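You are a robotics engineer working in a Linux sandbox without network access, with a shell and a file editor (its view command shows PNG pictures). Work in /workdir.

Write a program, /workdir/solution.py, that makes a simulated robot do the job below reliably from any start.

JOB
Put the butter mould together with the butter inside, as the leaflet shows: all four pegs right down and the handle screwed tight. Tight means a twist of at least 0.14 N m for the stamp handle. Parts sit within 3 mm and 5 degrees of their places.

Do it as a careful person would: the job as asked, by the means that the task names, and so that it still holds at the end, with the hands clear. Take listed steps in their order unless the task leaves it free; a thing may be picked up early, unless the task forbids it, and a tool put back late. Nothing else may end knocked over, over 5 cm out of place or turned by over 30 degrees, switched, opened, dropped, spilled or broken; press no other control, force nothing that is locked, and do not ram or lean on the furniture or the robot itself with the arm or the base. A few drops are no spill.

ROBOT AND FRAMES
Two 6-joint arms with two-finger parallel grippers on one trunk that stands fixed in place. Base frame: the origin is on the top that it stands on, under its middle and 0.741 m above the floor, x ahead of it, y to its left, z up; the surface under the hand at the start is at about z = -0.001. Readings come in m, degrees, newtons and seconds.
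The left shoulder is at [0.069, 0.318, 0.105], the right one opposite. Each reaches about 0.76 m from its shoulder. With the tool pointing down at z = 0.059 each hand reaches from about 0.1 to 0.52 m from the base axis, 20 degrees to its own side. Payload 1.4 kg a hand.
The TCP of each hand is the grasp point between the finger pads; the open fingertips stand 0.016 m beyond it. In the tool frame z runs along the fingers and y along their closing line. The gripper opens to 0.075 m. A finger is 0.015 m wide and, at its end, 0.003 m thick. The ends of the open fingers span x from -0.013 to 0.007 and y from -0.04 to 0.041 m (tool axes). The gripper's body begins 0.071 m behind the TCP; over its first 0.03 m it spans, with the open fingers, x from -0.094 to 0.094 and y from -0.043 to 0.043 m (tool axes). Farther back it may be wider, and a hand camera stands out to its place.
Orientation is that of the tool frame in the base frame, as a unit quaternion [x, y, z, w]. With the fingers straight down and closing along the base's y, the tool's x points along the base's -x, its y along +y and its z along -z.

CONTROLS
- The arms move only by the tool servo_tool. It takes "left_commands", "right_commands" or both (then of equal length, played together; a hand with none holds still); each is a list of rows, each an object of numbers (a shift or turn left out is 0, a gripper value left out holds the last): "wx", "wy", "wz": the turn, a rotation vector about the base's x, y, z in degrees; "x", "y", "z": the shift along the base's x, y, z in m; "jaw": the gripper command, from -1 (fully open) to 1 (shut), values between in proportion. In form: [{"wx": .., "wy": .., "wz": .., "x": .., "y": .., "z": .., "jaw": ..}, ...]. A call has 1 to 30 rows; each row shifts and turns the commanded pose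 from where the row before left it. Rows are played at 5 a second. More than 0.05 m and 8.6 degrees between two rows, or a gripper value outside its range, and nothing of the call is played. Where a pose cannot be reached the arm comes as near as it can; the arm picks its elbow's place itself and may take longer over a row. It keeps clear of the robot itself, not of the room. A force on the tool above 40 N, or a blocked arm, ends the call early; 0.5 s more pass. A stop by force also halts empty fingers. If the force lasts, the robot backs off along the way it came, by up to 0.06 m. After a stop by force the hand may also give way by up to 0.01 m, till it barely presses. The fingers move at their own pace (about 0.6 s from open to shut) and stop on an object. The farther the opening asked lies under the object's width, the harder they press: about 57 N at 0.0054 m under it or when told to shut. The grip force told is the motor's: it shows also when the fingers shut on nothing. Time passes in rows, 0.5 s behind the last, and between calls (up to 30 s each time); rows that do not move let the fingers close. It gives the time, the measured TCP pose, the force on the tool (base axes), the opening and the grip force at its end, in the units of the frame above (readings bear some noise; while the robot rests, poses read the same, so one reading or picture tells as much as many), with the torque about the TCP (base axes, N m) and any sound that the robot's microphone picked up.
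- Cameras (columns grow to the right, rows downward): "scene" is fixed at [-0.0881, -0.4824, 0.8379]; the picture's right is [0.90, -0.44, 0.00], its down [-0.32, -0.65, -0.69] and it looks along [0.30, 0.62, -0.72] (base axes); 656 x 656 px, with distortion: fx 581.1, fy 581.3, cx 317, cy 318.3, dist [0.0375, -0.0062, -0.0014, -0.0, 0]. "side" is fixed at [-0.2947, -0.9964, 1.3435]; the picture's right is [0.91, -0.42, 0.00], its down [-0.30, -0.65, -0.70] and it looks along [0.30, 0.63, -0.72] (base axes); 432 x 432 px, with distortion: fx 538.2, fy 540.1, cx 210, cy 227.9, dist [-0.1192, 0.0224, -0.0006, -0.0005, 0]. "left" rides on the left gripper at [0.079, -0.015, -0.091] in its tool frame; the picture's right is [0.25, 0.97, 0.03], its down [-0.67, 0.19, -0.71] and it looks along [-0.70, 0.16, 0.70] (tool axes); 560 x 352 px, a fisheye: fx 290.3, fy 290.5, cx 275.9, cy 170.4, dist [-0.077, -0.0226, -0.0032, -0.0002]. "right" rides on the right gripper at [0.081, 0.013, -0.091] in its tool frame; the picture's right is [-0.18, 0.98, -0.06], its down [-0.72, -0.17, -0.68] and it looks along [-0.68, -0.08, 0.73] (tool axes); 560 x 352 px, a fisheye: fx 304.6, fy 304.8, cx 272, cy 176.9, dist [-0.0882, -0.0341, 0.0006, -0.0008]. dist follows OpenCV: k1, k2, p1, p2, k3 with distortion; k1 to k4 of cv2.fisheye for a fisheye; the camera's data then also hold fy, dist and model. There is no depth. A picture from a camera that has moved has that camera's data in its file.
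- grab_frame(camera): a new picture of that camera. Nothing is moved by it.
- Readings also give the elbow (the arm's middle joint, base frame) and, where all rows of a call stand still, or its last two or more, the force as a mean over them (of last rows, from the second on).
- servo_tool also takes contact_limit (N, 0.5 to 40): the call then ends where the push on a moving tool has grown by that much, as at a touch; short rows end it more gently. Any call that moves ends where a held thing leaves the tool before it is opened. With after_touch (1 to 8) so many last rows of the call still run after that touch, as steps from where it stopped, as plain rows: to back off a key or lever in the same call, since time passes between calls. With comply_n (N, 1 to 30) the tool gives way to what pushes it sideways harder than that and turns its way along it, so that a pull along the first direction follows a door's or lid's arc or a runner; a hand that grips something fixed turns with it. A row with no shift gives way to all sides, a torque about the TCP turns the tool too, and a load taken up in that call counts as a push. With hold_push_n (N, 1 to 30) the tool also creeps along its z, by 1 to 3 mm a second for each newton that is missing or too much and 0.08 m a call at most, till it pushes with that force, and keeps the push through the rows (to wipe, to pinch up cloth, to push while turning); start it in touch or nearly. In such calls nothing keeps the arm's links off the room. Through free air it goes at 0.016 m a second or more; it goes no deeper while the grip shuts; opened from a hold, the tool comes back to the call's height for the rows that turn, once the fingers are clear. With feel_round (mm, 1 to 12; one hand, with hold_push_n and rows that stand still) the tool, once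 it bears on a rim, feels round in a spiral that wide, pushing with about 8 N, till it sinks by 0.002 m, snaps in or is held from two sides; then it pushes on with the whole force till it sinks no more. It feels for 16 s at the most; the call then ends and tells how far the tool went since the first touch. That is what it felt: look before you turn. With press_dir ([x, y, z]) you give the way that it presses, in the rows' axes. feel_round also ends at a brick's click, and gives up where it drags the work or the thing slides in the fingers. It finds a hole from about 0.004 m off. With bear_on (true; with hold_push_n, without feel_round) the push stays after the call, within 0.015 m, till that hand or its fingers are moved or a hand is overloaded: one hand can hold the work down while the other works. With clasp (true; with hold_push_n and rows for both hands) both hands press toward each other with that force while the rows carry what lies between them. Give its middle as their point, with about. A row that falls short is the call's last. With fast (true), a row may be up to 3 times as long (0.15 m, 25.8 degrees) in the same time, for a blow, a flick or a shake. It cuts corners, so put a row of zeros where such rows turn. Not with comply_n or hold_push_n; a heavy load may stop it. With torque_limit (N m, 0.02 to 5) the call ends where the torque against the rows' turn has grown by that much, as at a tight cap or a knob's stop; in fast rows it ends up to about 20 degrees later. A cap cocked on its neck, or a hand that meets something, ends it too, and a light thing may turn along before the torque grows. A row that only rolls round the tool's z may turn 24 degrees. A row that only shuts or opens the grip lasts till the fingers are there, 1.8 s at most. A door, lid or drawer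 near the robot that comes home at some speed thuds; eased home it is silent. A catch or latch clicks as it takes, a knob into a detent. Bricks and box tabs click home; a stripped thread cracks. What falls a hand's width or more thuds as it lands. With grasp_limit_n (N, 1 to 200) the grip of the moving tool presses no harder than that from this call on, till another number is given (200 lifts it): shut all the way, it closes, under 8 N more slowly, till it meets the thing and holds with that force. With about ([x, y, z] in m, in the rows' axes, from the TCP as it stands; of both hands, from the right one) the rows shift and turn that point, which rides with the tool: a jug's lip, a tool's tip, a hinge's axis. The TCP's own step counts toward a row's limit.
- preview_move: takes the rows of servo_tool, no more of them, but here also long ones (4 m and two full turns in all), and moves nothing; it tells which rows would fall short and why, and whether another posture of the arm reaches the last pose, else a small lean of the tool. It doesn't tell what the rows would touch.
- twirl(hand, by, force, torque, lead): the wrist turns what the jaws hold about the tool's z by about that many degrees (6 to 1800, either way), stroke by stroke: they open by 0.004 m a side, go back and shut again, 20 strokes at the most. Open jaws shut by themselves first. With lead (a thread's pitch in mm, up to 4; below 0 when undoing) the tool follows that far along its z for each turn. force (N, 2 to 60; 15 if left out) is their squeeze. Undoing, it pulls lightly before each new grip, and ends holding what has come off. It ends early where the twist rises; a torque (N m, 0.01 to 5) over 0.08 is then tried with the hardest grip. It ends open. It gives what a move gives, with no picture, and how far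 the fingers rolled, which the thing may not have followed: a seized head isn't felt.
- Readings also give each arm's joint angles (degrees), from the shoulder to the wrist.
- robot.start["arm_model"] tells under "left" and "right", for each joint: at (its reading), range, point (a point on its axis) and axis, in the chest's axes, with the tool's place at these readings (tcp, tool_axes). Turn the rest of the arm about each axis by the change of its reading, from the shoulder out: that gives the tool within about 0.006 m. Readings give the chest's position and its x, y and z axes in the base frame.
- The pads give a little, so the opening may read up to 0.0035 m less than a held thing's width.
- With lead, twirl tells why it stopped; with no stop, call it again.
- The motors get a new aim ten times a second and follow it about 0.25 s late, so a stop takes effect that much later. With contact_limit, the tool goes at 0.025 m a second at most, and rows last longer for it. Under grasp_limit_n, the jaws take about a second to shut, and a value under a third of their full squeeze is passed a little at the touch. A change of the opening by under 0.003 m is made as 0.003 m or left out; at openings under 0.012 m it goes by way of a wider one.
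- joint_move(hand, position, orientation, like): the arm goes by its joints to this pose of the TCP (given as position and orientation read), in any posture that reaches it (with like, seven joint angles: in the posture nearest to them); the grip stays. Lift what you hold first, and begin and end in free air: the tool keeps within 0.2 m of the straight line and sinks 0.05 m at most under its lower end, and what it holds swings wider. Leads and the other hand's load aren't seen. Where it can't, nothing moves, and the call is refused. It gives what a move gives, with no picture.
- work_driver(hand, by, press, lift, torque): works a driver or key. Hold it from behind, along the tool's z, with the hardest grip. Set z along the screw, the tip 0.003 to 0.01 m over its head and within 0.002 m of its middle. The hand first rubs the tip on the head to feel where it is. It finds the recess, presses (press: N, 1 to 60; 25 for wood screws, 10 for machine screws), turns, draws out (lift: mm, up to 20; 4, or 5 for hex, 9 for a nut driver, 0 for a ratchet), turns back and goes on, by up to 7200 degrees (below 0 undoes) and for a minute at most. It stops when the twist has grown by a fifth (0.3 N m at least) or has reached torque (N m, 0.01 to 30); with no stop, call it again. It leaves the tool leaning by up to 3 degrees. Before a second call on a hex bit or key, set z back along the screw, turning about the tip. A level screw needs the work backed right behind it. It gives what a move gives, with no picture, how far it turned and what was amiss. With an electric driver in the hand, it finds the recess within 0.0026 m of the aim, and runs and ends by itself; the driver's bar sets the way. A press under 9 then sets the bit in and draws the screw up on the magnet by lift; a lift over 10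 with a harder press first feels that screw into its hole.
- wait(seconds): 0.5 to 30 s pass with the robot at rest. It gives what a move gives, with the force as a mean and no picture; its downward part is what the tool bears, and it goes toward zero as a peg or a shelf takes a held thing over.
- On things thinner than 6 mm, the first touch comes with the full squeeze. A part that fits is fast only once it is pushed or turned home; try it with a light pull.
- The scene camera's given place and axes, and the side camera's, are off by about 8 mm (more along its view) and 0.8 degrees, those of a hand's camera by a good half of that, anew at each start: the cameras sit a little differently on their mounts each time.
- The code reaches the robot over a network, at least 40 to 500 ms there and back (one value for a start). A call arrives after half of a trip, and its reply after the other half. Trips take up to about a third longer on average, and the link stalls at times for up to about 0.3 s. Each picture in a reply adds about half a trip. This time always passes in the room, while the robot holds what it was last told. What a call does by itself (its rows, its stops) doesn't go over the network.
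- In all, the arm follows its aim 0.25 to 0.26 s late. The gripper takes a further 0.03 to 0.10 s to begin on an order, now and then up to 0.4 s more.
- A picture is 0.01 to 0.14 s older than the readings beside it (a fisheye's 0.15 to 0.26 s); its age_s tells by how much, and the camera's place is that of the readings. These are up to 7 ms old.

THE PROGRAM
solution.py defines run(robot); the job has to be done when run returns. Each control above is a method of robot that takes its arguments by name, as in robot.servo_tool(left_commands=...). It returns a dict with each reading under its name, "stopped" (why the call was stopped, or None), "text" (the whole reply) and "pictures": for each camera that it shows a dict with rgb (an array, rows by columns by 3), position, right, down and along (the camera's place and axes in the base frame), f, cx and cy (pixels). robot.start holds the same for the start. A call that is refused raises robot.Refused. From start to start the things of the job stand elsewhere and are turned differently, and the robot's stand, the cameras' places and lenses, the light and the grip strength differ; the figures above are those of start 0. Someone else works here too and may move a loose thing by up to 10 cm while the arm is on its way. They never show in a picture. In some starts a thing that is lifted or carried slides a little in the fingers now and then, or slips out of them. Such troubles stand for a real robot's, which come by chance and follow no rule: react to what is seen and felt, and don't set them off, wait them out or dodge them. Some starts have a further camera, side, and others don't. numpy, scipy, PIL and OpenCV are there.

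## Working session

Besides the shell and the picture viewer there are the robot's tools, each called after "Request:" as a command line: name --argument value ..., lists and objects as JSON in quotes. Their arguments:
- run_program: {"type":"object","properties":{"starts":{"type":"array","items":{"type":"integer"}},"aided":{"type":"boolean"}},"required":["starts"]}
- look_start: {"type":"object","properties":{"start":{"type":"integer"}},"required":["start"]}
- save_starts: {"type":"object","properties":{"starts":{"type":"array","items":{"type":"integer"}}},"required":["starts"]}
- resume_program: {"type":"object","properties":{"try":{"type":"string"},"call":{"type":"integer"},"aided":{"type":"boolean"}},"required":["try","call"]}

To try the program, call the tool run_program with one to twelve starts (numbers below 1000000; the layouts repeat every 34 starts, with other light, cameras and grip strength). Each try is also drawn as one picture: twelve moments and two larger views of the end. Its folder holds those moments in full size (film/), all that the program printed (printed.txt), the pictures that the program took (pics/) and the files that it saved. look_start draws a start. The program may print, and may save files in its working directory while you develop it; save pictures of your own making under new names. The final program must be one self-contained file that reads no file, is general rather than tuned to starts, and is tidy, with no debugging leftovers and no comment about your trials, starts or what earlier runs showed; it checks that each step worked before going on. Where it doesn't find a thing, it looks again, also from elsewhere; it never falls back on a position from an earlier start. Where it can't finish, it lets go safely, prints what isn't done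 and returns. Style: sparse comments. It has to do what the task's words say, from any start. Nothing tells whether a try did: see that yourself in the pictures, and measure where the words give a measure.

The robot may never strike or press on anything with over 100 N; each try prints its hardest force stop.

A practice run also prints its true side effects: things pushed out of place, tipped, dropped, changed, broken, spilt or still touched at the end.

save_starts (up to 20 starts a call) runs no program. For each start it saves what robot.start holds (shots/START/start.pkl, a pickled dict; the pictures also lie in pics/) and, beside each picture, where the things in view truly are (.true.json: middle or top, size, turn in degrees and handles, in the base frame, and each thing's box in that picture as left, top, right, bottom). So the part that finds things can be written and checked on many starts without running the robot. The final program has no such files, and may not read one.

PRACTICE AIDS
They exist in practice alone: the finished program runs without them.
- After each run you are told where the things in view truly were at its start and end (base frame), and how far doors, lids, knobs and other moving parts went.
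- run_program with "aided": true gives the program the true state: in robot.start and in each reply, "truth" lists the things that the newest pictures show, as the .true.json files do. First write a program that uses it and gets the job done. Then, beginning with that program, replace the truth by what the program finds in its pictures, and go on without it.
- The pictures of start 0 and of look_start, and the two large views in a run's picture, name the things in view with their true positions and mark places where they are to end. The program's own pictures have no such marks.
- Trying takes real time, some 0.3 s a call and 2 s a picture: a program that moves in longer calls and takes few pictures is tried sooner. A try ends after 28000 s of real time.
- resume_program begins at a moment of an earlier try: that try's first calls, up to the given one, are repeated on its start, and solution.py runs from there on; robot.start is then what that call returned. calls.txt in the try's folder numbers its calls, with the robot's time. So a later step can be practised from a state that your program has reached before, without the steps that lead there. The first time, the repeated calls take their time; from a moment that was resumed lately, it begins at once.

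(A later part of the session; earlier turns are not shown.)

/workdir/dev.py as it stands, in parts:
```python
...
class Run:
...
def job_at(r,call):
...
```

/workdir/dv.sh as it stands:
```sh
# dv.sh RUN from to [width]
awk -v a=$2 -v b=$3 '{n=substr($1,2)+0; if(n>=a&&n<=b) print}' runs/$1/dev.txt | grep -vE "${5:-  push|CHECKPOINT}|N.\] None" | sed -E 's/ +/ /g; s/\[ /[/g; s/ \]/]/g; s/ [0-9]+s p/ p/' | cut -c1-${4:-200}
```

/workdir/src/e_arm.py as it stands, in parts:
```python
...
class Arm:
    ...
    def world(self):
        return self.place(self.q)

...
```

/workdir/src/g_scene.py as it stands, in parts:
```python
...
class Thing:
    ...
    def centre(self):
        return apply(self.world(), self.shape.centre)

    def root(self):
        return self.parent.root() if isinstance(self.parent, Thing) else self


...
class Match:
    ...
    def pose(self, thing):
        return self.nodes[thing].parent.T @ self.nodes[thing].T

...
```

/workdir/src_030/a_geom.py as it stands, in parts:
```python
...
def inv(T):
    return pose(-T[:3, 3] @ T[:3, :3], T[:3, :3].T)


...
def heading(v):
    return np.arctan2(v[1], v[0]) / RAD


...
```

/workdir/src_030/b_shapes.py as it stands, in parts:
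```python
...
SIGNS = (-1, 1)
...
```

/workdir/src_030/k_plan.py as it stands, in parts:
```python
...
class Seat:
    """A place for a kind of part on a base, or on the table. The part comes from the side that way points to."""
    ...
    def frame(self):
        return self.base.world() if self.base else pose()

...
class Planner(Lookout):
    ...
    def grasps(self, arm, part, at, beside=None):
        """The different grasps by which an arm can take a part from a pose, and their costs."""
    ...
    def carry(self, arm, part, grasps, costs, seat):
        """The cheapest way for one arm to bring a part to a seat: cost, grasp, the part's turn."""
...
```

```bash
cd /workdir && cat dev.py; cat src/z_dev.py; cat t78.py; ls runs/033_start326 | head -20; ls runs/033_start326 | wc -l
```

```text
import pickle,sys,os,glob,json
exec(open('/workdir/src/a_geom.py').read())
from mont import mont
np.set_printoptions(precision=2,suppress=True,linewidth=170)
def rays(pic,uv):
    K=np.array([[pic.scale[0],0,pic.middle[0]],[0,pic.scale[1],pic.middle[1]],[0,0,1]])
    uv=np.asarray(uv,float).reshape(-1,1,2)
    p=(cv2.fisheye.undistortPoints(uv,K,pic.dist) if pic.fisheye else cv2.undistortPoints(uv,K,pic.dist))[:,0]
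    return unit(np.c_[p,np.ones(len(p))])
def rectify(pic,T,xr,yr,res):
    "T: plane pose in camera"
    xs=np.arange(xr[0],xr[1],res);ys=np.arange(yr[1],yr[0],-res)
    G=np.stack([*np.meshgrid(xs,ys),np.zeros((len(ys),len(xs)))],-1)
    uv,ok=pic.project(apply(T,G))
    return cv2.remap(pic.rgb,uv.astype(np.float32),None,cv2.INTER_CUBIC)
def ticks(im,xr,yr,res,step=5):
    im=im.copy()
    for x in range(int(np.ceil(xr[0]/step))*step,int(xr[1]),step):
        for y in range(int(np.ceil(yr[0]/step))*step,int(yr[1]),step):
            u,v=int(round((x-xr[0])/res)),int(round((yr[1]-y)/res))
            cv2.circle(im,(u,v),1,(0,255,255) if x%(2*step)==0 and y%(2*step)==0 else (0,90,255),-1)
            if x%(2*step)==0: cv2.putText(im,str(x),(u-8,10),0,.35,(255,255,255))
            if y%(2*step)==0: cv2.putText(im,str(y),(0,v+4),0,.35,(255,255,255))
    return im
def readT(r,h): return pose(np.array(r[h+'_position'])*1000,Rotation.from_quat(r[h+'_orientation']).as_matrix())
exec(open('/workdir/src/c_fit.py').read())
def draw(pic,nodes,scale=2,step=3):
    im=cv2.resize(pic.rgb,None,fx=scale,fy=scale,interpolation=cv2.INTER_CUBIC)
    for n in nodes:
        if n.shape:
            P,_,o,_=trace(pic,n,nodes,step)
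            for (u,v),k in zip(pic.project(P)[0],o):
                cv2.circle(im,(int(((u+.5)*scale-.5)*16),int(((v+.5)*scale-.5)*16)),10,(0,0,255) if not n.traced else (255,0,255) if k else (0,255,255),-1,cv2.LINE_AA,4)
    return im
def load(run): return pickle.load(open(f'runs/{run}/log.pkl','rb'))[0]
def tpose(e,name,i=0):
    t=[t for t in e['truth'] if t['name']==name][i]
    return flat(t['centre'][0]*1000,t['centre'][1]*1000,t['foot_top_z'][0]*1000,t['yaw'])
import scipy.sparse as sp, scipy.sparse.linalg as spl
_S=Shape.__init__
def _init(self,solids,marks=()):
    _S(self,solids,marks);self.allp=np.vstack([self.points,*marks])
Shape.__init__=_init
def pfit(scenes,build,par,sig,reaches=(5,3,3,3),verbose=True):
    """scenes: (picture,nodes); node.name selects the shape from build(par). Shared Node objects share poses. 'bias' px: shift of edges toward the dark side"""
    par0=dict(par);keys=[k for k in par if sig.get(k,3)>0]
    free=[]
    for _,ns in scenes:
        free+=[n for n in ns if n.spread is not None and not any(n is m for m in free)]
    col={id(n):len(keys)+1+6*i for i,n in enumerate(free)};N=len(keys)+1+6*len(free)
    for reach in reaches:
        S=build(par);dS={}
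        for k in keys:
            S2=build({**par,k:par[k]+.01})
            for nm in S: dS.setdefault(nm,[]).append((S2[nm].allp-S[nm].allp)/.01)
        dS={k:np.array(v) for k,v in dS.items()}
        idx={nm:norm(S[nm].ends[:,:,None]-S[nm].allp).argmin(-1) for nm in S}
        Js=[];PL=[];W=[]
        for pic,ns in scenes:
            for n in ns:
                if getattr(n,'name',None) in S: n.shape=S[n.name]
            for n in ns:
                if not(n.shape and n.traced): continue
                P,Nn,o,e=trace(pic,n,ns)
                if len(P)<2: continue
                pl,w=find_edges(pic,P,Nn,reach);pull=Nn*(pic.f/norm(P))[:,None]
                J=np.zeros((len(P),N),np.float32)
                v=pic.sample(pic.smooth,unit(P)[:,None]+np.array([-2,2.])[:,None]*Nn[:,None]/pic.f)[0].mean(-1)
                J[:,len(keys)]=(v[:,0]-v[:,1])/(v[:,0]+v[:,1]+10)
                for a in n.chain():
                    if a.spread is not None:
                        T=a.seen();c=col[id(a)];J[:,c:c+3]=pull@T[:3,:3];J[:,c+3:c+6]=np.cross(P-T[:3,3],pull)@T[:3,:3]*RAD
                if getattr(n,'name',None) in S and keys:
                    T=n.seen();Pl=apply(inv(T),P);a,b=n.shape.ends[e,0],n.shape.ends[e,1];t=(norm(Pl-a)/norm(b-a))[:,None]
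                    ii=idx[n.name][e];D=dS[n.name][:,ii[:,0]]*(1-t)+dS[n.name][:,ii[:,1]]*t
                    J[:,:len(keys)]=np.einsum('kni,ni->nk',D,pull@T[:3,:3])
                Js.append(sp.csr_matrix(J));PL.append(pl);W.append(w*np.where(o,1,.6)[:,None])
        J=sp.vstack(Js).astype(float);PL=np.vstack(PL);W=np.vstack(W)
        st=np.r_[[sig.get(k,3) for k in keys],sig.get('bias',1),np.concatenate([n.spread for n in free])]**-2.
        home=np.r_[[par0[k]-par[k] for k in keys],0,np.concatenate([offset(n.T,n.prior) for n in free])]
        d=np.zeros(N)
        for width in np.geomspace(reach/2,max(reach/6,.6),6):
            miss=PL-(J@d)[:,None];sh=W*np.exp(-.5*(miss/width)**2);sh/=sh.sum(1,keepdims=True)+.15
            tr=sh.sum(1)/(1+width**2);aim=(sh*PL).sum(1)/(sh.sum(1)+1e-9)
            H=(J.T@J.multiply(tr[:,None])).toarray()+np.diag(st);d=np.linalg.solve(H,J.T@(tr*aim)+st*home)
        for i,k in enumerate(keys): par[k]+=d[i]
        for n in free: n.T=n.T@twist(d[col[id(n)]:col[id(n)]+6])
        if verbose: print('reach',reach,'n',len(aim),'share %.2f rms %.2f bias %.2f'%(sh.sum(1).mean(),np.sqrt((tr*(aim-J@d)**2).sum()/tr.sum()),d[len(keys)]))
    err=np.sqrt(np.diag(np.linalg.inv(H)))
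    if verbose: print(', '.join(f'{k}={par[k]:.2f}({err[i]:.2f})' for i,k in enumerate(keys)))
    return par
def named(name,*a,**k):
    n=Node(*a,**k);n.name=name;return n
exec(open('/workdir/src/b_shapes.py').read())
BOARD=SHAPES["board"]
def gripper0(tool,w,traced=False):
    return [Node(tool,pose(),PALM,traced=False)]+[Node(tool,pose(Y*s*w/2),FINGERS[s],traced=traced,margin=0 if traced else 1.5) for s in(-1,1)]
def mount(L,h):
    E=[e for e in L if e['tag']=='jaw' and e['cam']==h]
    A=[inv(Picture(e['pic']).pose)@readT(e['r'],h) for e in L if e['cam']==h]
    T=A[0]@twist(np.median([offset(A[0],a) for a in A],0))
    t=Node(None,T,spread=(4,.25));sc=[(Picture(e['pic']),[t]+gripper0(t,e['r'][h+'_width']*1000,True)) for e in E]
    fit(*sc[-1],reaches=(30,20,10,5));pfit(sc,lambda p:{},{},{'bias':.01},verbose=False)
    return T,t.T
exec(open('/workdir/src/d_kin.py').read())
def canon(j,h):
    m=1 if h=='left' else -1
    return np.array([-m*j[0],j[1],j[3]-90,j[4]-90,m*(j[5]-90),m*j[6]])
NAMES={'mould board':'board','slotted holder':'rack','butter block':'butter','butter stamp':'stamp','stamp handle':'handle','butter tile':'tile','stoneware jar':'jar'}
def shot(s): return pickle.load(open(f'/workdir/shots/{s}/start.pkl','rb'))
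from lay import truth
def true_things(tr):
    out=[]
    for t in tr:
        n=NAMES.get(t['name'],t['name'])
        if n not in SHAPES: continue
        T=flat(t['centre'][0]*1000,t['centre'][1]*1000,t['foot_top_z'][0]*1000,t['yaw'])
        if n=='handle' and t['tilt']>45: T=flat(*np.array(t['centre'])*1000,t['yaw'])@turn(X*85)@pose(-Z*25.5)
        out.append((n,T,t['tilt']))
    return out
for f in ('e_arm','g_scene','h_search'): exec(open(f'/workdir/src/{f}.py').read())
class Fake:
    def __init__(s,start): s.start=start
class Run:
    def __init__(s,name):
        s.dir=glob.glob(f'/workdir/runs/{name}')[0];s.__dict__.update(pickle.load(open(s.dir+'/log.pkl','rb')))
    def pic(s,i):
        d=s.pics[i];return Picture(dict(d,rgb=cv2.imdecode(d['rgb'],1)))
    def nodes(s,k,after=True):
        m=s.matches[k];tool=Node(None,inv(m['mount']));w=Node(Node(tool,m['slack'] if after else pose()),inv(m['tool']));ns=[]
        for kind,p,T0,T1,tr,sp,su,ct in m['things']: ns.append(named(kind,None,T1 if after else T0,SHAPES[kind],traced=tr))
        for n,t in zip(ns,m['things']): n.parent=w if t[1]==-1 else tool if t[1]==-2 else ns[t[1]]
        return s.pic(m['pic']),ns+(gripper(tool,m['width']) if m['width'] is not None else [])
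def log(*a): pass
def error(*a): return ""
for f in sorted(glob.glob('/workdir/src/[i-y]_*.py')): exec(open(f).read())
def replay_views(r,s,n=10):
    sc=Lookout(Fake(shot(s)));views=[]
    for i in range(n):
        d=dict(r.pics[i],rgb=cv2.imdecode(r.pics[i]['rgb'],1))
        for a,(read,way,w,q) in zip(sc.arms,d['arms']): a.read,a.way,a.width=read,way,w;a.motors=a.angles(read)
        views.append(View(d,sc.arms,next((a for a in sc.arms if a.hand==d['camera']),None)))
    return sc,views
def sub(f,a,b):
    f=glob.glob(f'/workdir/src/{f}_*.py')[0];s=open(f).read();assert s.count(a)==1,(f,a,s.count(a));open(f,'w').write(s.replace(a,b))
class FakeView:
    def __init__(s,r,k):
        m=r.matches[k];s.picture=r.pic(m['pic']);s.arm=Arm.__new__(Arm);s.arm.mount=m['mount'];s.slack=pose();s.T=m['tool'];s.width=m['width'];s.paints=None;s.postures=[]
        s.arm.world=lambda:s.slack@s.T
    def mount(s): return s.arm.mount
    def unslacked(s): return s.T
    def eye(s): return s.slack@s.T@s.arm.mount
def rebuild(r,k):
    "view, things (at their fitted poses, with their priors), spreads"
    m=r.matches[k];v=FakeView(r,k);ts=[Thing(t[0],t[2]) for t in m['things']];sp={}
    for t,d in zip(ts,m['things']):
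        t.parent=None if d[1]==-1 else v.arm if d[1]==-2 else ts[d[1]]
        if t.parent: t.T=d[3]
        if d[4]: sp[t]=d[5]
    return v,ts,sp
def board_truth(r,p,board):
    b=next(u for u in r.pics[p]['truth'] if u['name']=='mould board')
    yaw=b['yaw']+180*round((heading(board.T[:,0])-b['yaw'])/180)
    return flat(b['centre'][0]*1000,b['centre'][1]*1000,b['foot_top_z'][0]*1000,yaw)
def job_at(r,call):
    "a Job as at the last checkpoint before a call"
    s=int(r.dir.split('start')[-1]);job=Job(Fake(shot(s%34)));S=r.states[max(c for c in r.states if c<=call)]
    for a,d in zip(job.arms,S["arms"]): vars(a).update(d);a.note(a.reply)
    job.tuned=[a for a in job.arms if a.hand in S["tuned"]];job.things=[Thing(k,T) for k,T,*_ in S["things"]]
    for t,(_,_,p,more) in zip(job.things,S["things"]):
        vars(t).update(more);t.parent=None if p==-1 else job.arms[HANDS.index(p)] if p in HANDS else job.things[p]
        if p in HANDS: t.parent.held=t
    job.unknown=0;job.board=next(t for t in job.things if t.kind=="board");return job


# ================================================================ development only
import pickle, time, traceback
np.set_printoptions(precision=1, suppress=True, linewidth=200)
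D = type("D", (), dict(pics=[], matches=[], calls=0, clock=0, truth=None, moves=[], out=None, states={}, forces=[], scene=None))


def log(*a):
    D.out = D.out or open("dev.txt", "w")
    print(f"[{D.calls} {D.clock:.0f}s p{len(D.pics) - 1} m{len(D.matches) - 1}]", *a, file=D.out, flush=True)


class Spy:
    def __init__(s, robot):
        s.r, s.start, s.Refused = robot, robot.start, robot.Refused

    def __getattr__(s, name):
        def f(**k):
            r = getattr(s.r, name)(**k)
            D.calls += 1
            D.clock = r.get("clock", D.clock)
            if name == "grab_frame":
                D.truth = r.get("truth")
                d = dict(r["pictures"][k["camera"]], truth=D.truth, camera=k["camera"])
                r["pictures"][k["camera"]]["index"] = len(D.pics)
                D.pics.append(dict(d, rgb=cv2.imencode(".jpg", np.asarray(d["rgb"]), [1, 97, cv2.IMWRITE_JPEG_SAMPLING_FACTOR, cv2.IMWRITE_JPEG_SAMPLING_FACTOR_444])[1]))
            else:
                D.forces.append((D.calls, r.get("left_force"), r.get("right_force"), r.get("left_torque"), r.get("right_torque")))
                odd = [l for l in r["text"].splitlines() if not l.startswith(("clock", "left_", "right_", "chest", "left joints", "right joints", "stops so far"))]
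                if odd or r.get("stopped"):
                    log("SAYS", name, odd, r.get("stopped"))
            return r
        return f


_view, _match, _follow, _step = View.__init__, Match.__init__, Arm.follow, Arm.step


def view_init(s, data, arms, arm=None):
    _view(s, data, arms, arm)
    s.index = data.get("index")
    if s.index is not None:
        D.pics[s.index]["arms"] = [(a.read, a.way, a.width, a.q) for a in arms]


def match_init(s, view, things, spreads, doubt, reaches, guesses=()):
    things = list(things)
    _match(s, view, things, spreads, doubt, reaches, guesses)
    D.matches.append(dict(pic=view.index, mount=view.mount(), tool=view.slack @ view.unslacked(), width=getattr(view, "width", None), doubt=doubt, reaches=reaches, slack=s.slack.T,
                          things=[(t.kind, things.index(t.parent) if t.parent in things else -1 if t.parent is None else -2, s.nodes[t].parent.prior @ s.nodes[t].T, s.pose(t), t in spreads, spreads.get(t), s.nodes[t].support, s.nodes[t].count) for t in things]))


def follow(s, path, *a, **k):
    q = s.q
    ok = _follow(s, path, *a, **k)
    D.moves.append(("follow", s.hand, D.calls, q, np.array(path), s.q, s.angles(s.command), s.reply[s.hand + "_force"], a, k))
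    return ok


def step(s, change, *a, **k):
    q = s.q
    ok = _step(s, change, *a, **k)
    D.moves.append(("step", s.hand, D.calls, q, change, s.q, s.angles(s.command), s.reply[s.hand + "_force"], a, k))
    return ok


View.__init__, Match.__init__, Arm.follow, Arm.step = view_init, match_init, follow, step


def checkpoint(job, tag):
    idx = lambda p: -1 if p is None else job.things.index(p) if isinstance(p, Thing) else p.hand
    D.states[D.calls] = dict(arms=[{k: getattr(a, k) for k in ("errors", "slack", "way", "doubt", "load", "mount", "command", "grip_width", "shy", "parking")} for a in job.arms],
                             tuned=[a.hand for a in job.tuned], walls=job.walls, things=[(t.kind, t.T, idx(t.parent), {k: v for k, v in vars(t).items() if k not in ("kind", "T", "parent", "shape")}) for t in job.things])
    log("CHECKPOINT", tag)


def restore(job, S):
    for a, d in zip(job.arms, S["arms"]):
        vars(a).update(d)
        a.note(a.reply)
    job.walls, job.unknown = S["walls"], 0
    job.tuned = [a for a in job.arms if a.hand in S["tuned"]]
    job.things = [Thing(k, T) for k, T, *_ in S["things"]]
    for t, (_, _, p, more) in zip(job.things, S["things"]):
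        vars(t).update(more)
        t.parent = None if p == -1 else job.arms[HANDS.index(p)] if p in HANDS else job.things[p]
        if p in HANDS:
            t.parent.held = t
    job.board = next(t for t in job.things if t.kind == "board")


def resumed(job, seat):
    if not RESUME or getattr(D, "live", 0):
        return False
    for t in job.things:
        if t.kind == seat.kind and t.parent is seat.base and norm((t.T - seat.T)[:3, 3]) < 25:
            seat.part, seat.filled = t, True
            job.seats.append(seat)
            return True
    D.live = 1
    seat.part = next((a.held for a in job.arms if a.held), None)


NAMES = {'board': 'mould board', 'rack': 'slotted holder', 'butter': 'butter block', 'stamp': 'butter stamp', 'handle': 'stamp handle', 'tile': 'butter tile', 'jar': 'stoneware jar'}


def error(thing, seat=None):
    """truth minus estimate; with a seat, in the board's frame"""
    def near(t):
        c = [(np.array(u["centre"]) * 1000, u) for u in D.truth or [] if u["name"] == NAMES.get(t.kind, t.kind)]
        return min(c, key=lambda p: norm(p[0] - t.centre())) if c else (None, None)
    D.z = next((u["foot_top_z"][0] * 1000 for u in D.truth or [] if u["name"] == "mould board"), getattr(D, "z", 0))
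    p, u = near(thing)
    if p is None:
        return ""
    if seat and seat.base and near(seat.root)[0] is not None:
        b, v = near(seat.root)
        yaw = v["yaw"] + 180 * round((heading(seat.root.T[:, 0]) - v["yaw"]) / 180)
        p = apply(inv(flat(*b[:2], D.z, yaw)), p)
        return "true %s t%d err %s" % (p, u["tilt"], p - apply(inv(seat.root.T), thing.centre()))
    return "err %s" % (p - Z * D.z - thing.centre())


def verdict(robot):
    T = robot.grab_frame(camera="scene").get("truth")
    if not T:
        return
    b = next(u for u in T if u["name"] == "mould board")
    B = flat(b["centre"][0] * 1000, b["centre"][1] * 1000, b["foot_top_z"][0] * 1000, b["yaw"])
    goal = {"long side": (0, 36.7, 52, 0), "end piece": (61, 0, 52, 90), "peg": (75.6, 36.7, 68, None), "butter block": (0, 0, 52, 0), "butter stamp": (0, 0, 90, 0), "stamp handle": (0, 0, 116, None)}
    out = []
    for u in T:
        if u["name"] in goal:
            g = goal[u["name"]]
            out.append("%s %.1f/%d" % (u["name"].split()[-1], norm(abs(apply(inv(B), np.array(u["centre"]) * 1000)) - g[:3]), max(u["tilt"], 0 if g[3] is None else abs((u["yaw"] - b["yaw"] - g[3] + 90) % 180 - 90))))
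    log("VERDICT", ", ".join(out))


_run = run


def run(robot):
    t0 = time.process_time()
    try:
        robot = Spy(robot)
        if RESUME:
            D.calls, S = pickle.loads(RESUME)
            Job.survey = lambda job: restore(job, S)
        (experiment or _run)(robot)
        verdict(robot)
    except Exception:
        log(traceback.format_exc())
        print("CRASH", traceback.format_exc()[-300:])
    finally:
        log("END cpu %.0f" % (time.process_time() - t0))
        pickle.dump(dict(pics=D.pics, matches=D.matches, moves=D.moves, states=D.states, forces=D.forces), open("log.pkl", "wb"))


RESUME = experiment = None
"""true plate positions in the board frame: RUN from to"""
from dev import *
r=Run(sys.argv[1]);last=None
job=job_at(r,min(r.states))
for p in range(int(sys.argv[2]),min(int(sys.argv[3])+1,len(r.pics))):
    try: B=board_truth(r,p,job.board)
    except StopIteration: continue
    row=[]
    for u in r.pics[p]['truth']:
        if u['name'] in (sys.argv[4].split(',') if len(sys.argv)>4 else PLATES):
            c=apply(inv(B),np.array(u['centre'])*1000)
            if norm(c[:2])<200: row.append('%s(%.0f,%.0f,%.0f)t%s'%(u['name'][0],*c,u.get('tilt',0)))
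    if row!=last: print(p,*row)
    last=row
calls.txt
dev.txt
film
film.png
log.pkl
pics
printed.txt
solution.py
8
```

```bash
cd /workdir && cat src/g_scene.py
```

```text
# ---------------------------------------------------------------- the things on the table

def level(shift, yaw, give=0.0):
    """Spread of a thing that stands on a level face."""
    return shift, shift, give, give, give, yaw


class Thing:
    """T is its pose on what carries it: another thing, an arm, or the table (None)."""

    def __init__(self, kind, T, parent=None, spread=None):
        self.kind, self.shape = kind, SHAPES[kind]
        self.origin = T  # where it stood when a hand last came for it
        self.rest(parent, T, spread)

    def rest(self, parent, T, spread=None):
        """From now on the thing is expected within a spread of this pose."""
        self.parent, self.T, self.expected, self.spread = parent, T, T, spread

    def world(self):
        return self.parent.world() @ self.T if self.parent else self.T

    def centre(self):
        return apply(self.world(), self.shape.centre)

    def root(self):
        return self.parent.root() if isinstance(self.parent, Thing) else self


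class View:
    """A picture, and how the arms stood when it was taken."""

    def __init__(self, data, arms, arm=None):
        self.picture, self.arm = Picture(data), arm
        if arm:
            self.read, self.way, self.width, self.slack = arm.read, arm.way, arm.width, arm.slack
        else:
            self.slack = pose(Z * ERROR_MEAN[4, 2])
        self.postures = [(a, a.q, a.width) for a in arms]
        self.paints = self.strange = None

    def mount(self):
        return self.arm.mount if self.arm else pose()

    def unslacked(self):
        if not self.arm:
            return self.picture.pose
        return true_pose(self.arm.hand, self.arm.errors, self.arm.angles(self.read) - PLAY * self.way)

    def eye(self):
        return self.slack @ self.unslacked() @ self.mount()


def gripper(tool, width, traced=False):
    fingers = [Node(tool, pose(Y * s * width / 2), FINGERS[s], margin=0 if traced else 1.2, traced=traced) for s in SIGNS]
    return [tool, Node(tool, pose(), PALM, traced=False)] + fingers


class Match:
    """Fits the things named in spreads to a view, starting from guesses. The other things only hide them."""

    def __init__(self, view, things, spreads, doubt, reaches, guesses=()):
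        self.view, self.spreads = view, spreads
        tool = Node(None, inv(view.mount()))
        self.slack = Node(tool, pose(), spread=doubt)
        self.nodes = {view.arm: tool, None: Node(self.slack, inv(view.slack @ view.unslacked()))}
        pivots = [self.slack]

        def node(thing):
            if thing not in self.nodes:
                if isinstance(thing, Arm):
                    self.nodes[thing] = Node(node(None), thing.world())
                else:
                    T = guesses[thing] if thing in guesses else thing.T
                    about = pose(PAD if thing.parent is view.arm is not None else apply(T, thing.shape.centre))
                    pivots.append(Node(node(thing.parent), about, spread=spreads.get(thing)))
                    if thing.parent and thing not in guesses:
                        pivots[-1].prior = thing.expected @ inv(T) @ about
                    self.nodes[thing] = Node(pivots[-1], inv(about) @ T, thing.shape, margin=2 * (thing not in spreads),
                                             traced=thing in spreads)
            return self.nodes[thing]

        self.shapes = [node(t) for t in things] + (gripper(tool, view.width) if view.arm else [])
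        fit(view.picture, pivots + self.shapes, reaches)

    def pose(self, thing):
        return self.nodes[thing].parent.T @ self.nodes[thing].T

    def support(self, *things):
        """The share of the things' outlines that the picture shows."""
        nodes = [self.nodes[t] for t in things]
        return sum(n.support * (n.count + 1) for n in nodes) / (sum(n.count for n in nodes) + 4)

    def merit(self, thing):
        """Like support, but an edge that another thing accounts for tells less, and the colour tells too."""
        node, view, shares = self.nodes[thing], self.view, [0]
        if not len(node.hits):
            return 0
        for solid in thing.shape.solids:
            points = apply(node.seen(), 0.6 * solid.points[::1 + len(solid.points) // 16] + 0.4 * solid.centre)
            pixels, inside = view.picture.project(points)
            u, v = pixels[inside & unhidden(points, self.shapes, node)].round().astype(int).T
            shares += list(0.2 * paint_shares(view)[solid.paint][v, u] - 0.4 * paint_shares(view)["table"][v, u])
        return self.support(thing) * (0.6 + 0.4 * view.picture.sample(view.strange, node.hits[None])[0].mean()) + np.mean(shares)

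    def tool(self):
        return inv(self.slack.T @ self.nodes[None].T)

    def accept(self):
        for thing in self.spreads:
            thing.T = self.pose(thing)
        self.view.slack = self.tool() @ inv(self.view.unslacked())


class Scene:
    def __init__(self, robot):
        self.robot = robot
        self.arms = [Arm(robot, hand) for hand in HANDS]
        self.things, self.walls = [], np.zeros((0, 3))
        self.unknown = 60  # until all things are found, the table counts as this much higher
        self.random = np.random.default_rng(0)
        for arm in self.arms:
            data = robot.start["pictures"].get(arm.hand) or robot.grab_frame(camera=arm.hand)["pictures"][arm.hand]
            arm.mount = inv(arm.read) @ Picture(data).pose

    def view(self, camera):
        arm = next((a for a in self.arms if a.hand == camera), None)
        return View(self.robot.grab_frame(camera=camera)["pictures"][camera], self.arms, arm)

    def family(self, root):
        return sorted((t for t in self.things if t.root() is root), key=lambda t: t is not root)

    def other(self, arm):
        return self.arms[arm is self.arms[0]]

    def inland(self, points):
        """How far points are from where a wall may stand."""
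        return -(points[..., :2] @ self.walls[:, :2].T + self.walls[:, 2]).max(-1, initial=-130)

    def distance(self, points, ignore=(), table=True):
        """How far points are from the walls, from the table and from the things."""
        result = np.minimum(points[..., 2] + 130 * (not table), self.inland(points))
        for thing in self.things:
            if thing not in ignore:
                shape, local = thing.shape, apply(inv(thing.world()), points)
                near = norm(local - local.clip(shape.points.min(0), shape.points.max(0))) < result
                result[near] = np.minimum(result[near], shape.gap(local[near]))
        return result

    def clearance(self, arm, q, width, ignore=(), load=None, beside=None):
        """The least room round the arm and round points that it carries. The other arm is as it is, or as beside."""
        (centres, radii), other, ignore = arm.balls(q, width), self.other(arm), [*ignore, arm.held]
        far, far_radii = other.balls((other.q if beside is None else beside)[None], other.width)
        rooms = [(self.distance(centres[:, :-2], ignore) - radii[:-2]).min(1), 2 * arm.own_room(q, centres, radii),
                 (norm(centres[:, :, None] - far) - radii[:, None] - far_radii).min((1, 2)) - 8,
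                 (centres[:, :-5, 2] - radii[:-5]).min(1) - self.unknown]
        if load is not None:
            points = np.array([apply(T, load) for T in arm.place(q)])
            own = norm(points[:, :, None] - centres[:, None, -5:]) - radii[-5:]
            rooms += [self.distance(points, ignore).min(1), STAND.distance(points).min(1) + 10, own.min((1, 2))]
        return np.min(rooms, 0)

    def route(self, arm, goal, margin=25):
        """Joint angles that lead to the goal with room to spare, or None."""
        def raised(q, by):
            return np.clip(q + (0, -by, 0, by, 0, 0), np.minimum(LOW, q), np.maximum(HIGH - 1, q))

        def tucked(q):
            return TUCKED + q * (1, 0, 0, 0, 0, 1)

        start = arm.q
        lifts = sorted(itertools.product((0, 7, 15, 28), repeat=2), key=sum)
        paths = [[start, raised(start, a), raised(goal, b), goal] for a, b in lifts]
        paths += [[*path[:2], tucked(start), tucked(goal), *path[2:]] for path in paths]
        paths.append([start, arm.reach(lifted(arm.world(), 45)), *paths[-1][2:]])
        detours = (start + goal) / 2 + self.random.normal((0, -15, 0, 0, 0, 0), (25, 15, 20, 20, 25, 40), (120, 6))
        paths += [[start, q, goal] for q in detours.clip(LOW + 3, HIGH - 3)]
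        best, chosen = -0.6 * margin, None
        for tried, path in enumerate(paths):
            q = np.vstack([np.linspace(a, b, int(abs(b - a).max() / 3) + 2) for a, b in zip(path, path[1:])])
            room = self.clearance(arm, arm.bounded(q), arm.width, load=arm.cargo())
            room = np.min([room, 10 * arm.spare(q)[:, 2] + 60, 2 * outreach(arm.hand, q) - 150], 0)
            gone = np.r_[0, np.cumsum(abs(np.diff(q, axis=0)).max(1))]
            needed = np.minimum(np.minimum(room[0] + 0.5 * gone, room[-1] + 0.5 * (gone[-1] - gone)) - 2, margin)
            spare = (room - needed).min()
            if spare > best and room.min() > min(room[0], room[-1], 8) - 2 and arm.spare(q).min() > -12:
                best, chosen = spare, np.array(path[1:])
            if best >= -margin * (tried > 30):
                break
        return chosen

    def travel(self, arm, goal, margin=25):
        for extra in (0, 20):
            path = self.route(arm, goal, margin + extra)
            if path is None and goal is not arm.parking:
                self.park(arm)
                path = self.route(arm, goal, margin + extra)
            if path is None:
                log("NOWAY", arm.q, goal, self.clearance(arm, np.array([arm.q, goal]), arm.width, load=arm.cargo()))  #DEV
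                raise Trouble("there is no free way for the arm")
            done = arm.follow(path, 22 if arm.held or extra else 32)
            arm.slack = pose()
            if done:
                return
        raise Trouble("the arm is stopped on its way")

    def park(self, arm):
        if abs(arm.q - arm.bounded(arm.parking)).max() > 5:
            self.travel(arm, arm.parking)
            arm.relax()

    def viewpoints(self, arm, target, near, count):
        """Postures from which the hand's camera sees a point past the fingers, the close and steep ones first."""
        def gazes():
            tools = forward(arm.hand, q + arm.errors[0])
            return (tools @ arm.mount)[:, :3, 3], tools[:, :3, :3] @ unit(np.array([-0.5, 0, 1]))

        q = self.random.uniform((0, -50, -62, -75, -60, -112), (0, 60, 65, -5, 60, 112), (30000, 6))
        eyes, gaze = gazes()
        hits = eyes + gaze * (target - eyes)[:, 2:] / gaze[:, 2:]
        q[:, 0] = (heading(target - FOOT[arm.hand]) - heading((hits - FOOT[arm.hand]).T) + 180) % 360 - 180
        eyes, gaze = gazes()
        rays, far = unit(target - eyes), norm(target - eyes)
        ahead = (rays * gaze).sum(1)
        good = (ahead > 0.96) & (far > near) & (rays[:, 2] < -0.45) & (eyes[:, 2] > 190) & (abs(q[:, 0]) < 130)
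        q = q[good][np.argsort((far + 400 * rays[:, 2] - 2500 * ahead)[good])][:4 * count]
        q = q[(arm.spare(q).min(1) > 0) & (outreach(arm.hand, q) > 100)]
        return q[self.clearance(arm, q, 75, load=arm.cargo()) > 50][:count] if len(q) else q
```

```bash
cd /workdir && cat > t79.py <<'E'
from dev import *
r=Run('033_start326');job=job_at(r,515)
board=job.board
print('board',board.centre(),heading(board.T[:,0]),[ (a.hand,a.shy,a.errors[0]) for a in job.arms])
for t in job.things: print(t.kind,t.centre(),t.parent and getattr(t.parent,'kind','arm'), (inv(board.T)@t.world())[:3,3] if t.root() is board else '')
sides=[t for t in job.things if t.kind=='long side']
peg=[t for t in job.things if t.kind=='peg' and t.root() is not board][0]
for side in sides:
  for s in SIGNS:
    seat=Seat('peg',side,pose((s*75.6,0,14)))
    print((inv(board.T)@seat.frame()@seat.T)[:3,3],(seat.frame()@seat.T)[:3,3])
    how=HANDLING['peg']
    for arm in job.arms:
        n=len(how.grasps)//len(how.turns)
        print('  ',arm.hand,job.carry(arm,peg,how.grasps[:n],how.costs[:n],seat)[0], [round(job.carry(arm,peg,how.grasps[k:k+1],how.costs[k:k+1],seat)[0],0) for k in range(16)])
E
python3 t79.py
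```

```text
board [190.84 176.1   18.15] 84.51212290317498 [('left', np.float64(12.85358918769451), array([ 0.3 ,  0.37, -0.84,  4.1 , -0.77, -0.59])), ('right', 5.0, array([0.26, 0.38, 0.14, 0.77, 0.23, 3.03]))]
leaflet [679.28  24.99 136.89] None 
jar [700.08 489.1   68.5 ] None 
tile [ 341.21 -125.44    4.5 ] None 
board [190.84 176.1   18.15] None [0. 0. 0.]
rack [395.9  421.2   11.25] None 
end piece [196.27 236.87  52.11] board [61.08  0.41 20.01]
end piece [185.58 112.84  52.1 ] board [-63.49  -0.81  20.  ]
long side [153.23 177.85  52.05] board [-1.85 37.58 20.05]
long side [227.3  172.37  52.01] board [ -0.23 -36.64  20.01]
peg holder [ 182.28 -157.67   18.35] None 
peg [145.59 102.63  68.03] long side [-77.45  37.99  34.03]
peg [219.98  97.08  68.03] long side [-75.83 -36.61  34.03]
peg [ 191.63 -136.8    40.02] peg holder 
peg [234.36 247.22  68.1 ] long side [ 74.67 -36.75  34.1 ]
butter [ 394.05 -231.29   24.57] None 
stamp [495.01   9.45  17.02] None 
handle [397.82 148.64  16.11] None 
[-77.45  37.99  34.03] [145.62 102.64  34.03]
   left 1.7702590153386994 [inf, inf, np.float64(17.0), np.float64(11.0), np.float64(4.0), np.float64(2.0), np.float64(2.0), np.float64(2.0), np.float64(4.0), np.float64(6.0), inf, inf, inf, inf, inf, inf]
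   right 2.645692835383201 [np.float64(18.0), np.float64(18.0), np.float64(16.0), np.float64(10.0), np.float64(5.0), np.float64(3.0), np.float64(5.0), np.float64(3.0), np.float64(5.0), np.float64(7.0), np.float64(11.0), inf, inf, np.float64(21.0), np.float64(21.0), np.float64(23.0)]
[73.74 37.18 34.06] [160.88 253.07  34.06]
   left inf [inf, inf, inf, inf, inf, inf, inf, inf, inf, inf, inf, inf, inf, inf, inf, inf]
   right inf [inf, inf, inf, inf, inf, inf, inf, inf, inf, inf, inf, inf, inf, inf, inf, inf]
[-75.83 -36.62  34.02] [220.04  97.12  34.02]
   left 1.9591074032132965 [np.float64(21.0), inf, np.float64(16.0), np.float64(10.0), np.float64(5.0), np.float64(2.0), np.float64(2.0), np.float64(3.0), np.float64(4.0), np.float64(7.0), np.float64(10.0), inf, inf, inf, inf, inf]
   right 2.7464243338561065 [np.float64(18.0), np.float64(18.0), np.float64(16.0), np.float64(10.0), np.float64(5.0), np.float64(3.0), np.float64(7.0), np.float64(4.0), np.float64(5.0), np.float64(7.0), np.float64(11.0), inf, inf, np.float64(21.0), np.float64(21.0), np.float64(24.0)]
[ 75.37 -36.66  34.  ] [234.54 247.62  34.  ]
   left 1.683245112855757 [inf, inf, np.float64(16.0), np.float64(10.0), np.float64(4.0), np.float64(2.0), np.float64(2.0), np.float64(2.0), np.float64(4.0), np.float64(6.0), np.float64(10.0), np.float64(18.0), np.float64(26.0), np.float64(22.0), inf, inf]
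   right 16.94944499363631 [np.float64(20.0), np.float64(19.0), np.float64(17.0), inf, inf, inf, inf, inf, inf, inf, inf, inf, inf, inf, inf, inf]
```

```bash
cd /workdir && grep -h "robot's body" runs/03[03]_*/dev.txt | cut -c1-260 | head; grep -l "robot's body" runs/0[23]*/dev.txt | wc -l; ls -d runs/0[23]* | wc -l; cat src/d_kin.py | head -30; grep -h "felt" runs/03[03]_*/dev.txt | sed -E 's/ +/ /g' | awk '{print $6}' | sort -n | tr '\n' ' '
```

```text
[318 738s p85 m1608] SAYS servo_tool ["left hand out of reach, approached as far as the arm can: row 5 (row 5: the arm would meet the robot's body; short by 0.005 m and 0.0 degrees)"] None
2
103


# ---------------------------------------------------------------- the arms' kinematics
# Joints, alike for both arms: swing, shoulder, elbow, wrist pitch, wrist lean, roll. At zero the tool points down.

DOWN = np.diag([-1.0, 1.0, -1.0])
FOOT = {"left": np.array([60.0, 300, 105]), "right": np.array([60.0, -300, 105])}
AXES = np.array([Z, Y, Y, Y, X, Z])
LINKS = np.array([[20, 0, 0], [0, 0, 264], [245, 0, 60], [0, 0, -74], [0, 0, 0], [-44, 0, -166.3]])
MASSES = np.array([0, 1.3, 1.0, 0.45, 0.35, 0.8])
LOW = np.array([-140, -80, -69, -176, -86, -116.0])
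HIGH = np.array([140, 116, 83, -3.5, 86, 116.0])


def spin(axis, degrees):
    K = np.cross(np.eye(3), axis)
    a = np.asarray(degrees)[..., None, None] * RAD
    return np.eye(3) + np.sin(a) * K + (1 - np.cos(a)) * (K @ K)


def skeleton(hand, q):
    """The poses of the links' far ends, for any array of joint angles."""
    R, p = np.eye(3), FOOT[hand]
    links = np.zeros(q.shape + (4, 4))
    for i in range(6):
        R = R @ spin(AXES[i], q[..., i])
        p = p + R @ LINKS[i]
        links[..., i, :3, :3], links[..., i, :3, 3], links[..., i, 3, 3] = R, p, 1
    return links

-5.0 -4.4 -4.0 -1.7 -1.1 -0.9 -0.9 -0.9 -0.6 -0.6 -0.5 -0.5 -0.3 -0.3 -0.3 -0.3 -0.3 -0.1 -0.0 0.0 0.0 0.0 0.1 0.1 0.1 0.2 0.2 0.2 0.3 0.3 0.3 0.3 0.3 0.3 0.4 0.4 0.5 0.6 0.6 1.0 1.0 1.0 1.1 1.2 1.8 2.0 2.1 3.1 6.7 
```

```bash
cd /workdir && for r in 033_start319 033_start326; do echo == $r; grep -nE "PLAN end" runs/$r/dev.txt | head -3 | cut -c1-100; done; sh dv.sh 033_start319 150 215 200 'CHECKPOINT|slide' | head -60
```

```text
== 033_start319
80:[156 434s p46 m556] PLAN end piece left tilt 20 cost 7.5 direct
115:[198 516s p54 m1133] PLAN end piece left tilt 30 cost 3.1 [ 140. -120.    0.]
126:[217 561s p57 m1136] PLAN end piece left tilt -0 cost 0.6 direct
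== 033_start326
83:[154 413s p47 m977] PLAN end piece left tilt -0 cost 0.7 direct
112:[192 481s p56 m1126] PLAN end piece left tilt -0 cost 4.7 direct
160:[247 563s p69 m1333] PLAN end piece right tilt -0 cost 0.0 direct
[150 p45 m555] look 0.86 slack [0.3 0.1 0.5 -0.1 -0.1 0.] | board 0.83/166 [0.1 -0.1 -0. -0. 0. 0.] | long side 0.88/106 [-0. -0.1 0. -0.1 0. -0.]
[150 p45 m555] pecked [-0.3 -0.6 6.1 0.2 -0.3 -0.1] [-0.1 -0.7 0.] [2.9, 1.5, 0.6] true [-0.3 37. 56.] t0 err [0.2 1. -2.1]
[151 p45 m555] push [-0.9 -0. -4.1 0.2 -0. 0.1] [0. 0. 0.8 -0.8 0. 0.] [2.7, -1.2, 6.5]
[151 p45 m555] pushed [-0.6 -0.6 1.6 0.1 0.1 -0.1]
[156 p46 m556] look 0.88 slack [-0.1 0. -0.2 0.2 0.2 -0.1] | board 0.90/186 [-0.2 -0.3 0. 0. -0. 0.1] | long side 0.77/114 [-0.9 0.1 0.5 0.7 0.3 0.]
[156 p46 m556] RESULT long side True 0.77/114 [-1.2 -0.8 0.5 0.7 0.3 0.] true [0.5 36.4 52.] t0 err [1.6 0.9 -0.5]
[156 p46 m556] PLAN end piece left tilt 20 cost 7.5 direct
[158 p47 m557] look 0.81 slack [-1.2 0.1 -3.5 0.2 -0.3 -0.1] | rack 0.76/247 [0.9 -1.4 0. 0. 0. 0.1]
[158 p47 m557] part 0.85/83 err [0.8 -1.8 -0.2]
[160 p48 m558] look 0.81 slack [-0.1 -0.1 0.1 -0.1 0. -0.] | rack 0.79/262 [-0.1 0.1 -0. -0. -0. 0.1]
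[160 p48 m558] part 0.76/88 err [0.3 -1.9 -0.2]
[168 p48 m558] gripped 11.2 51.0 [2.5 -0.5 1.1 -0.2 -0.8 0.2]
[171 p49 m559] look 0.89 slack [-0.4 -0. -1.2 0.1 -0. -0.] | board 0.92/161 [-0.6 -0.3 0. 0. 0. -0.1] | end piece 0.75/48 [0.2 0.3 -0.1 0.2 -0.2 -0.2]
[176 p50 m700] look 0.88 slack [0.1 -0.3 -0.6 -0.1 0.3 0.1] | board 0.91/156 [-0.3 0.3 0. 0. -0. -0.1] | end piece 0.74/30 [0.9 -0.2 -0.3 0.2 -0.5 0.2]
[176 p50 m840] felt -4.0 [-40.4 0.2 -2.6 1.4 -0.6 -0.] true [-103. 3. 52.] t1 err [-1.3 3.7 2.5]
[178 p51 m841] look 0.90 slack [-0. -0. -0.3 0.1 -0. -0.1] | board 0.90/157 [-0. 0.1 0. -0. 0. 0.1] | end piece 0.77/31 [-0.2 0.1 0.3 0.1 0.3 -0.1]
[178 p51 m981] settled [-38.5 -0.7 -0.6 -0.2 -1.6 -0.3] true [-101.6 3.2 54.] t3 err [-1.2 3.8 2.6]
[181 p51 m981] settled [-38.4 -0.6 -1. -0.1 -1.5 -0.] [0. 0. 0.]
[182 p51 m981] push [-1.5 0.2 0.1 0.2 0.1 0.4] [0. 0. 0. 0.3 0. 0.4] [3.0, -3.3, 0.7]
[183 p52 m982] look 0.90 slack [0.1 0.4 0.4 -0.1 0.1 0.] | board 0.89/164 [0.4 -0. -0. 0. -0. -0.1] | end piece 0.73/48 [-0. 0. 0.2 -0.1 0.1 -0.1]
[183 p52 m1122] pecked [-31.7 -1.1 0.1 -0.1 0.2 -0.4] [0. -1. -0.1] [3.0, -3.3, 0.7] true [-93. 2.8 55.] t2 err [-0.3 3.9 2.8]
[184 p52 m1122] push [-2.2 0.7 -0.9 0.2 0.4 0.5] [0. 0. 0. 0.4 0. 0.5] [3.3, -3.7, 0.7]
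[185 p52 m1122] push [-3.7 -0.1 -1.1 0.4 0.6 -0.1] [-0.3 0. 0. 0.9 0. 0.7] [2.4, -2.8, 0.2]
[186 p52 m1122] push [-1.7 1.2 -0.4 0.3 0.3 -0.1] [-0.3 0. 0. 1.1 0. 0.7] [2.0, 1.1, 1.3]
[187 p52 m1122] push [-1.7 1.2 -1.1 0.3 0.3 -0.2] [-0.3 0. 0. 1.1 0. 0.7] [4.3, -3.8, 0.0]
[188 p52 m1122] push [-1.8 1.5 -1.4 0.2 0.5 -0.1] [-0.3 0. 0. 1.1 0. 0.5] [3.8, -3.4, 0.3]
[189 p52 m1122] push [-1.2 0.3 -1.2 -0. 0.2 0.5] [-0.3 0. 0. 1.1 0. 0.9] [0.1, -1.9, 0.9]
[190 p52 m1122] push [-2.6 1.2 -1.4 0.5 0.5 -0.2] [-0.3 0. 0.3 1.1 0. 0.9] [3.1, -3.1, 0.0]
[191 p52 m1122] push [-1.5 1.2 -0.1 0.2 0.4 -0.1] [-0.3 0. 0.3 1.5 0. 0.9] [2.4, 0.0, 1.8]
[191 p52 m1122] pushed [1.3 -1.1 -0.5 -0.2 -0.4 0.1]
[196 p53 m1123] look 0.79 slack [0.1 0. 0.3 -0. 0.1 0.] | board 0.89/162 [0.6 -0.3 -0. 0. -0. -0.] | end piece 0.78/91 [1.3 0.9 0.2 0.1 0.4 -1.1]
[196 p53 m1123] RESULT end piece True 0.78/91 [-0.9 -0.4 0.2 -0.4 0.1 -1.1] true [-62. 0.2 52.] t0 err [-0.2 0.4 -0.3]
[198 p54 m1124] look 0.77 slack [0.3 -0.1 -0.9 0.1 -0.2 0.] | board 0.88/227 [-0.5 -0.7 0. -0. -0. -0.1]
[198 p54 m1133] CREEP [-0.5 8.6 -0.1] ['[', '33.1'] ['[', '7.7'] ['[-62.', '0.2']
[198 p54 m1133] PLAN end piece left tilt 30 cost 3.1 [140. -120. 0.]
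[200 p55 m1134] look 0.87 slack [-1.9 0. -3.4 0.2 -0.3 -0.1] | rack 0.85/207 [-0.1 -0.2 0. -0. 0. -0.2]
[200 p55 m1134] part 0.87/88 err [0.9 -2. -0.2]
[202 p56 m1135] look 0.85 slack [-0.3 0.2 -0.3 0.2 0. -0.1] | rack 0.82/264 [-0.1 -0.2 0. 0. -0. -0.1]
[202 p56 m1135] part 0.89/100 err [0.8 -2.1 -0.2]
[207 p56 m1135] gripped 11.5 51.1 [0.2 0. 0.7 -0.5 -0.9 0.3]
[211 p57 m1136] look 0.00 slack [0. 0. 0. 0. 0. 0.] | end piece 0.90/111 [0.1 -0.5 -0.2 -0.4 -0.1 -0.]
[213 p57 m1136] push [-0.4 2.1 -3.5 0.6 -0. -0.1] [0. 0. 0. 0. 0. 0.] [0.6, -0.8, 4.0]
[213 p57 m1136] pushed [0.9 -1.7 6. -0.3 0.2 0.2]
```

```bash
cd /workdir && cat src/c_fit.py | sed -n 1,200p | head -120; cat src/b_shapes.py | sed -n 1,40p
```

```text
# ---------------------------------------------------------------- fitting shapes to pictures

class Node:
    """A frame in a tree that hangs from the camera. A fit may move it within its spread, or by a covariance."""

    def __init__(self, parent, T, shape=None, spread=None, margin=0.0, traced=True):
        self.parent, self.T, self.prior = parent, T.copy(), T.copy()
        self.shape, self.margin, self.traced = shape, margin, traced
        self.scatter = np.diag(np.repeat(spread, 6 // len(spread)) ** 2 + 1e-6) if np.ndim(spread) == 1 else spread
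        self.support, self.count, self.hits = 0, 0, np.zeros((0, 3))

    def chain(self):
        return (self.parent.chain() if self.parent else []) + [self]

    def seen(self):
        return self.parent.seen() @ self.T if self.parent else self.T


def unhidden(points, nodes, owner):
    free = np.ones(len(points), bool)
    for other in nodes:
        if other.shape and other is not owner and free.any():
            back = inv(other.seen())
            free[free] = ~other.shape.hides(back[:3, 3], apply(back, points[free]), other.margin - 0.1)
    return free


def trace(picture, node, nodes, step=4.0):
    """The visible edge points of a node in the camera's axes."""
    T = node.seen()
    points, normals, outline, edge = node.shape.edges(inv(T)[:3, 3], step / picture.f)
    points, normals = apply(T, points), normals @ T[:3, :3].T
    keep = picture.project(points)[1]
    keep[keep] = unhidden(points[keep] - 0.6 * unit(points[keep]), nodes, node)
    return points[keep], normals[keep], outline[keep], edge[keep]


def find_edges(picture, points, normals, reach, count=4):
    """The strongest steps in colour across each edge point: offsets in pixels, and weights."""
    rays = unit(points)
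    pitch = 0.5 if reach < 6 else 1.0
    across = np.arange(-reach - 2, reach + 2.1, pitch)
    lines = rays[:, None] + across[:, None] * normals[:, None] / picture.f
    along = np.cross(rays, normals)[:, None] * 1.5 / picture.f
    (before, _), (level, inside), (after, _) = [picture.sample(picture.smooth, lines + k * along) for k in (-1, 0, 1)]
    level = (before + level + after) / 3
    slope = norm(np.gradient(level, pitch, axis=1))
    a, b, c = slope[:, :-2], slope[:, 1:-1], slope[:, 2:]
    peak = (b > a) & (b >= c) & inside[:, :-2] & inside[:, 2:]
    place = across[1:-1] + pitch * 0.5 * (a - c) / np.minimum(a - 2 * b + c, -1e-6) * peak
    contrast = ((slope - norm(after - before) / 3).clip(0) / (level.mean(-1) + 30))[:, 1:-1] * peak
    weight = contrast ** 2 / (contrast ** 2 + 0.06 ** 2) * (0.6 + contrast.clip(0, 0.4))
    best = np.argsort(-weight, 1)[:, :count]
    return np.take_along_axis(place, best, 1), np.take_along_axis(weight, best, 1)


def fit(picture, nodes, reaches=(10, 5, 3), step=4.0):
    """Moves the nodes until their edges lie on the picture's. Each node is left with its share of edges found."""
    free = [n for n in nodes if n.scatter is not None]
    traced = [n for n in nodes if n.shape and n.traced]
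    stiffness = block_diag(*[np.linalg.inv(n.scatter) for n in free])
    for reach in reaches:
        parts = [trace(picture, n, nodes, step) for n in traced]
        owner = np.concatenate([np.full(len(p[0]), i) for i, p in enumerate(parts)])
        points, normals, outline, edge = [np.concatenate(a) for a in zip(*parts)]
        if len(points) < 5:
            return
        places, weights = find_edges(picture, points, normals, reach)
        weights *= np.where(outline, 1, 0.6)[:, None]
        pull = normals * (picture.f / norm(points))[:, None]
        J = np.zeros((len(points), 6 * len(free)))
        for k, node in enumerate(free):
            rows = np.isin(owner, [i for i, n in enumerate(traced) if node in n.chain()])
            T = node.seen()
            J[rows, 6 * k:6 * k + 3] = pull[rows] @ T[:3, :3]
            J[rows, 6 * k + 3:6 * k + 6] = np.cross(points[rows] - T[:3, 3], pull[rows]) @ T[:3, :3] * RAD
        home = np.concatenate([offset(n.T, n.prior) for n in free])
        d = np.zeros(len(home))
        for width in np.geomspace(reach / 2, max(reach / 6, 0.7), 8):
            miss = places - (J @ d)[:, None]
            share = weights * np.exp(-0.5 * (miss / width) ** 2)
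            share /= share.sum(1, keepdims=True) + 0.15
            trust = share.sum(1) / (1 + width ** 2)
            aim = (share * places).sum(1) / (share.sum(1) + 1e-9)
            H = J.T @ (J * trust[:, None]) + stiffness
            d = np.linalg.solve(H, J.T @ (trust * aim) + stiffness @ home)
        scatter = np.linalg.inv(H)
        for k, node in enumerate(free):
            node.T = node.T @ twist(d[6 * k:6 * k + 6])
            node.scatter = scatter[6 * k:6 * k + 6, 6 * k:6 * k + 6]
    found = (weights * (np.abs(miss) < 1.3)).max(1) > 0.2
    for i, node in enumerate(traced):
        rows = (owner == i) & outline
        node.count, node.hits = int(rows.sum()), points[rows & found]
        node.support = len(node.hits) / (node.count + 1)
        rows = owner == i  #DEV
        node.dbg = (points[rows], normals[rows], edge[rows], aim[rows], share.sum(1)[rows], (J @ d)[rows], found[rows])  #DEV


# ---------------------------------------------------------------- the things' shapes

def finger(side):
    def section(z, back, inner, outer):
        return [(x, side * y, z) for x in (5.7, back) for y in (inner, outer)]

    kink = section(-11.1, -29.7, 0.92, 7.62)
    return Shape([Solid(section(15.15, 5.5, -0.6, 2.7) + section(12.95, -7.5, -0.47, 3.11) + kink),
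                  Solid(kink + section(-48.5, -64.4, 3.1, 23.2) + section(-64, -78.7, 4.0, 23.2))])


def tenon(side):
    return Solid([(side * x, y, z) for x, cut in ((55, 0), (84.3, 0), (89, 2.3))
                  for y in (cut - 6.9, 6.9 - cut) for z in (20.2 + cut, 43.9 - cut)], "pale")


def pat(x, y, z, r):
    corner = unit(np.array([v for v in itertools.product((0, 1.0), repeat=3) if max(v)])) * r + (x - r, y - r, z - r)
    return Solid(np.vstack([corner * s + Z * z for s in itertools.product(SIGNS, repeat=3)]), "pale")


def page(x, up, wide, high):
    """Corners of a rectangle on the leaflet."""
    return apply(pose((0, -96, 3), rot(X * 62.1)), [(x + a * wide, up + b * high, 0) for a in SIGNS for b in SIGNS])


SIGNS = (-1, 1)
FINGERS = {side: finger(side) for side in SIGNS}
PAD = np.array([-3.0, 0, 6])
PALM = Shape([box((-94, 8), 66, (-110, -61))])
STAND = Shape([lathe([(52, 0), (52, 38), (34, 80)]), Solid(np.vstack([ring(28, 70), ring(36, 600, -190)]))]
              + [Solid(pat(48, 122, 48, 47).points + (60, s * 300, -19)) for s in SIGNS])
PLATES = ("long side", "end piece")
SLOTS = (("end piece", -78, 6), ("end piece", -26, 6), ("long side", 26, 7), ("long side", 78, 7))
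SHAPES = {
    "board": Shape([box(129.6, 74.6, (4.8, 20), "pale"), box(54.7, 28.4, (20, 30), "pale")]
                   + [box(50, (s * 45, s * 53.8), (20, 31.5), "pale") for s in SIGNS]),
    "rack": Shape([box(60, 99.5, (1, 9.8), "dark")]
```

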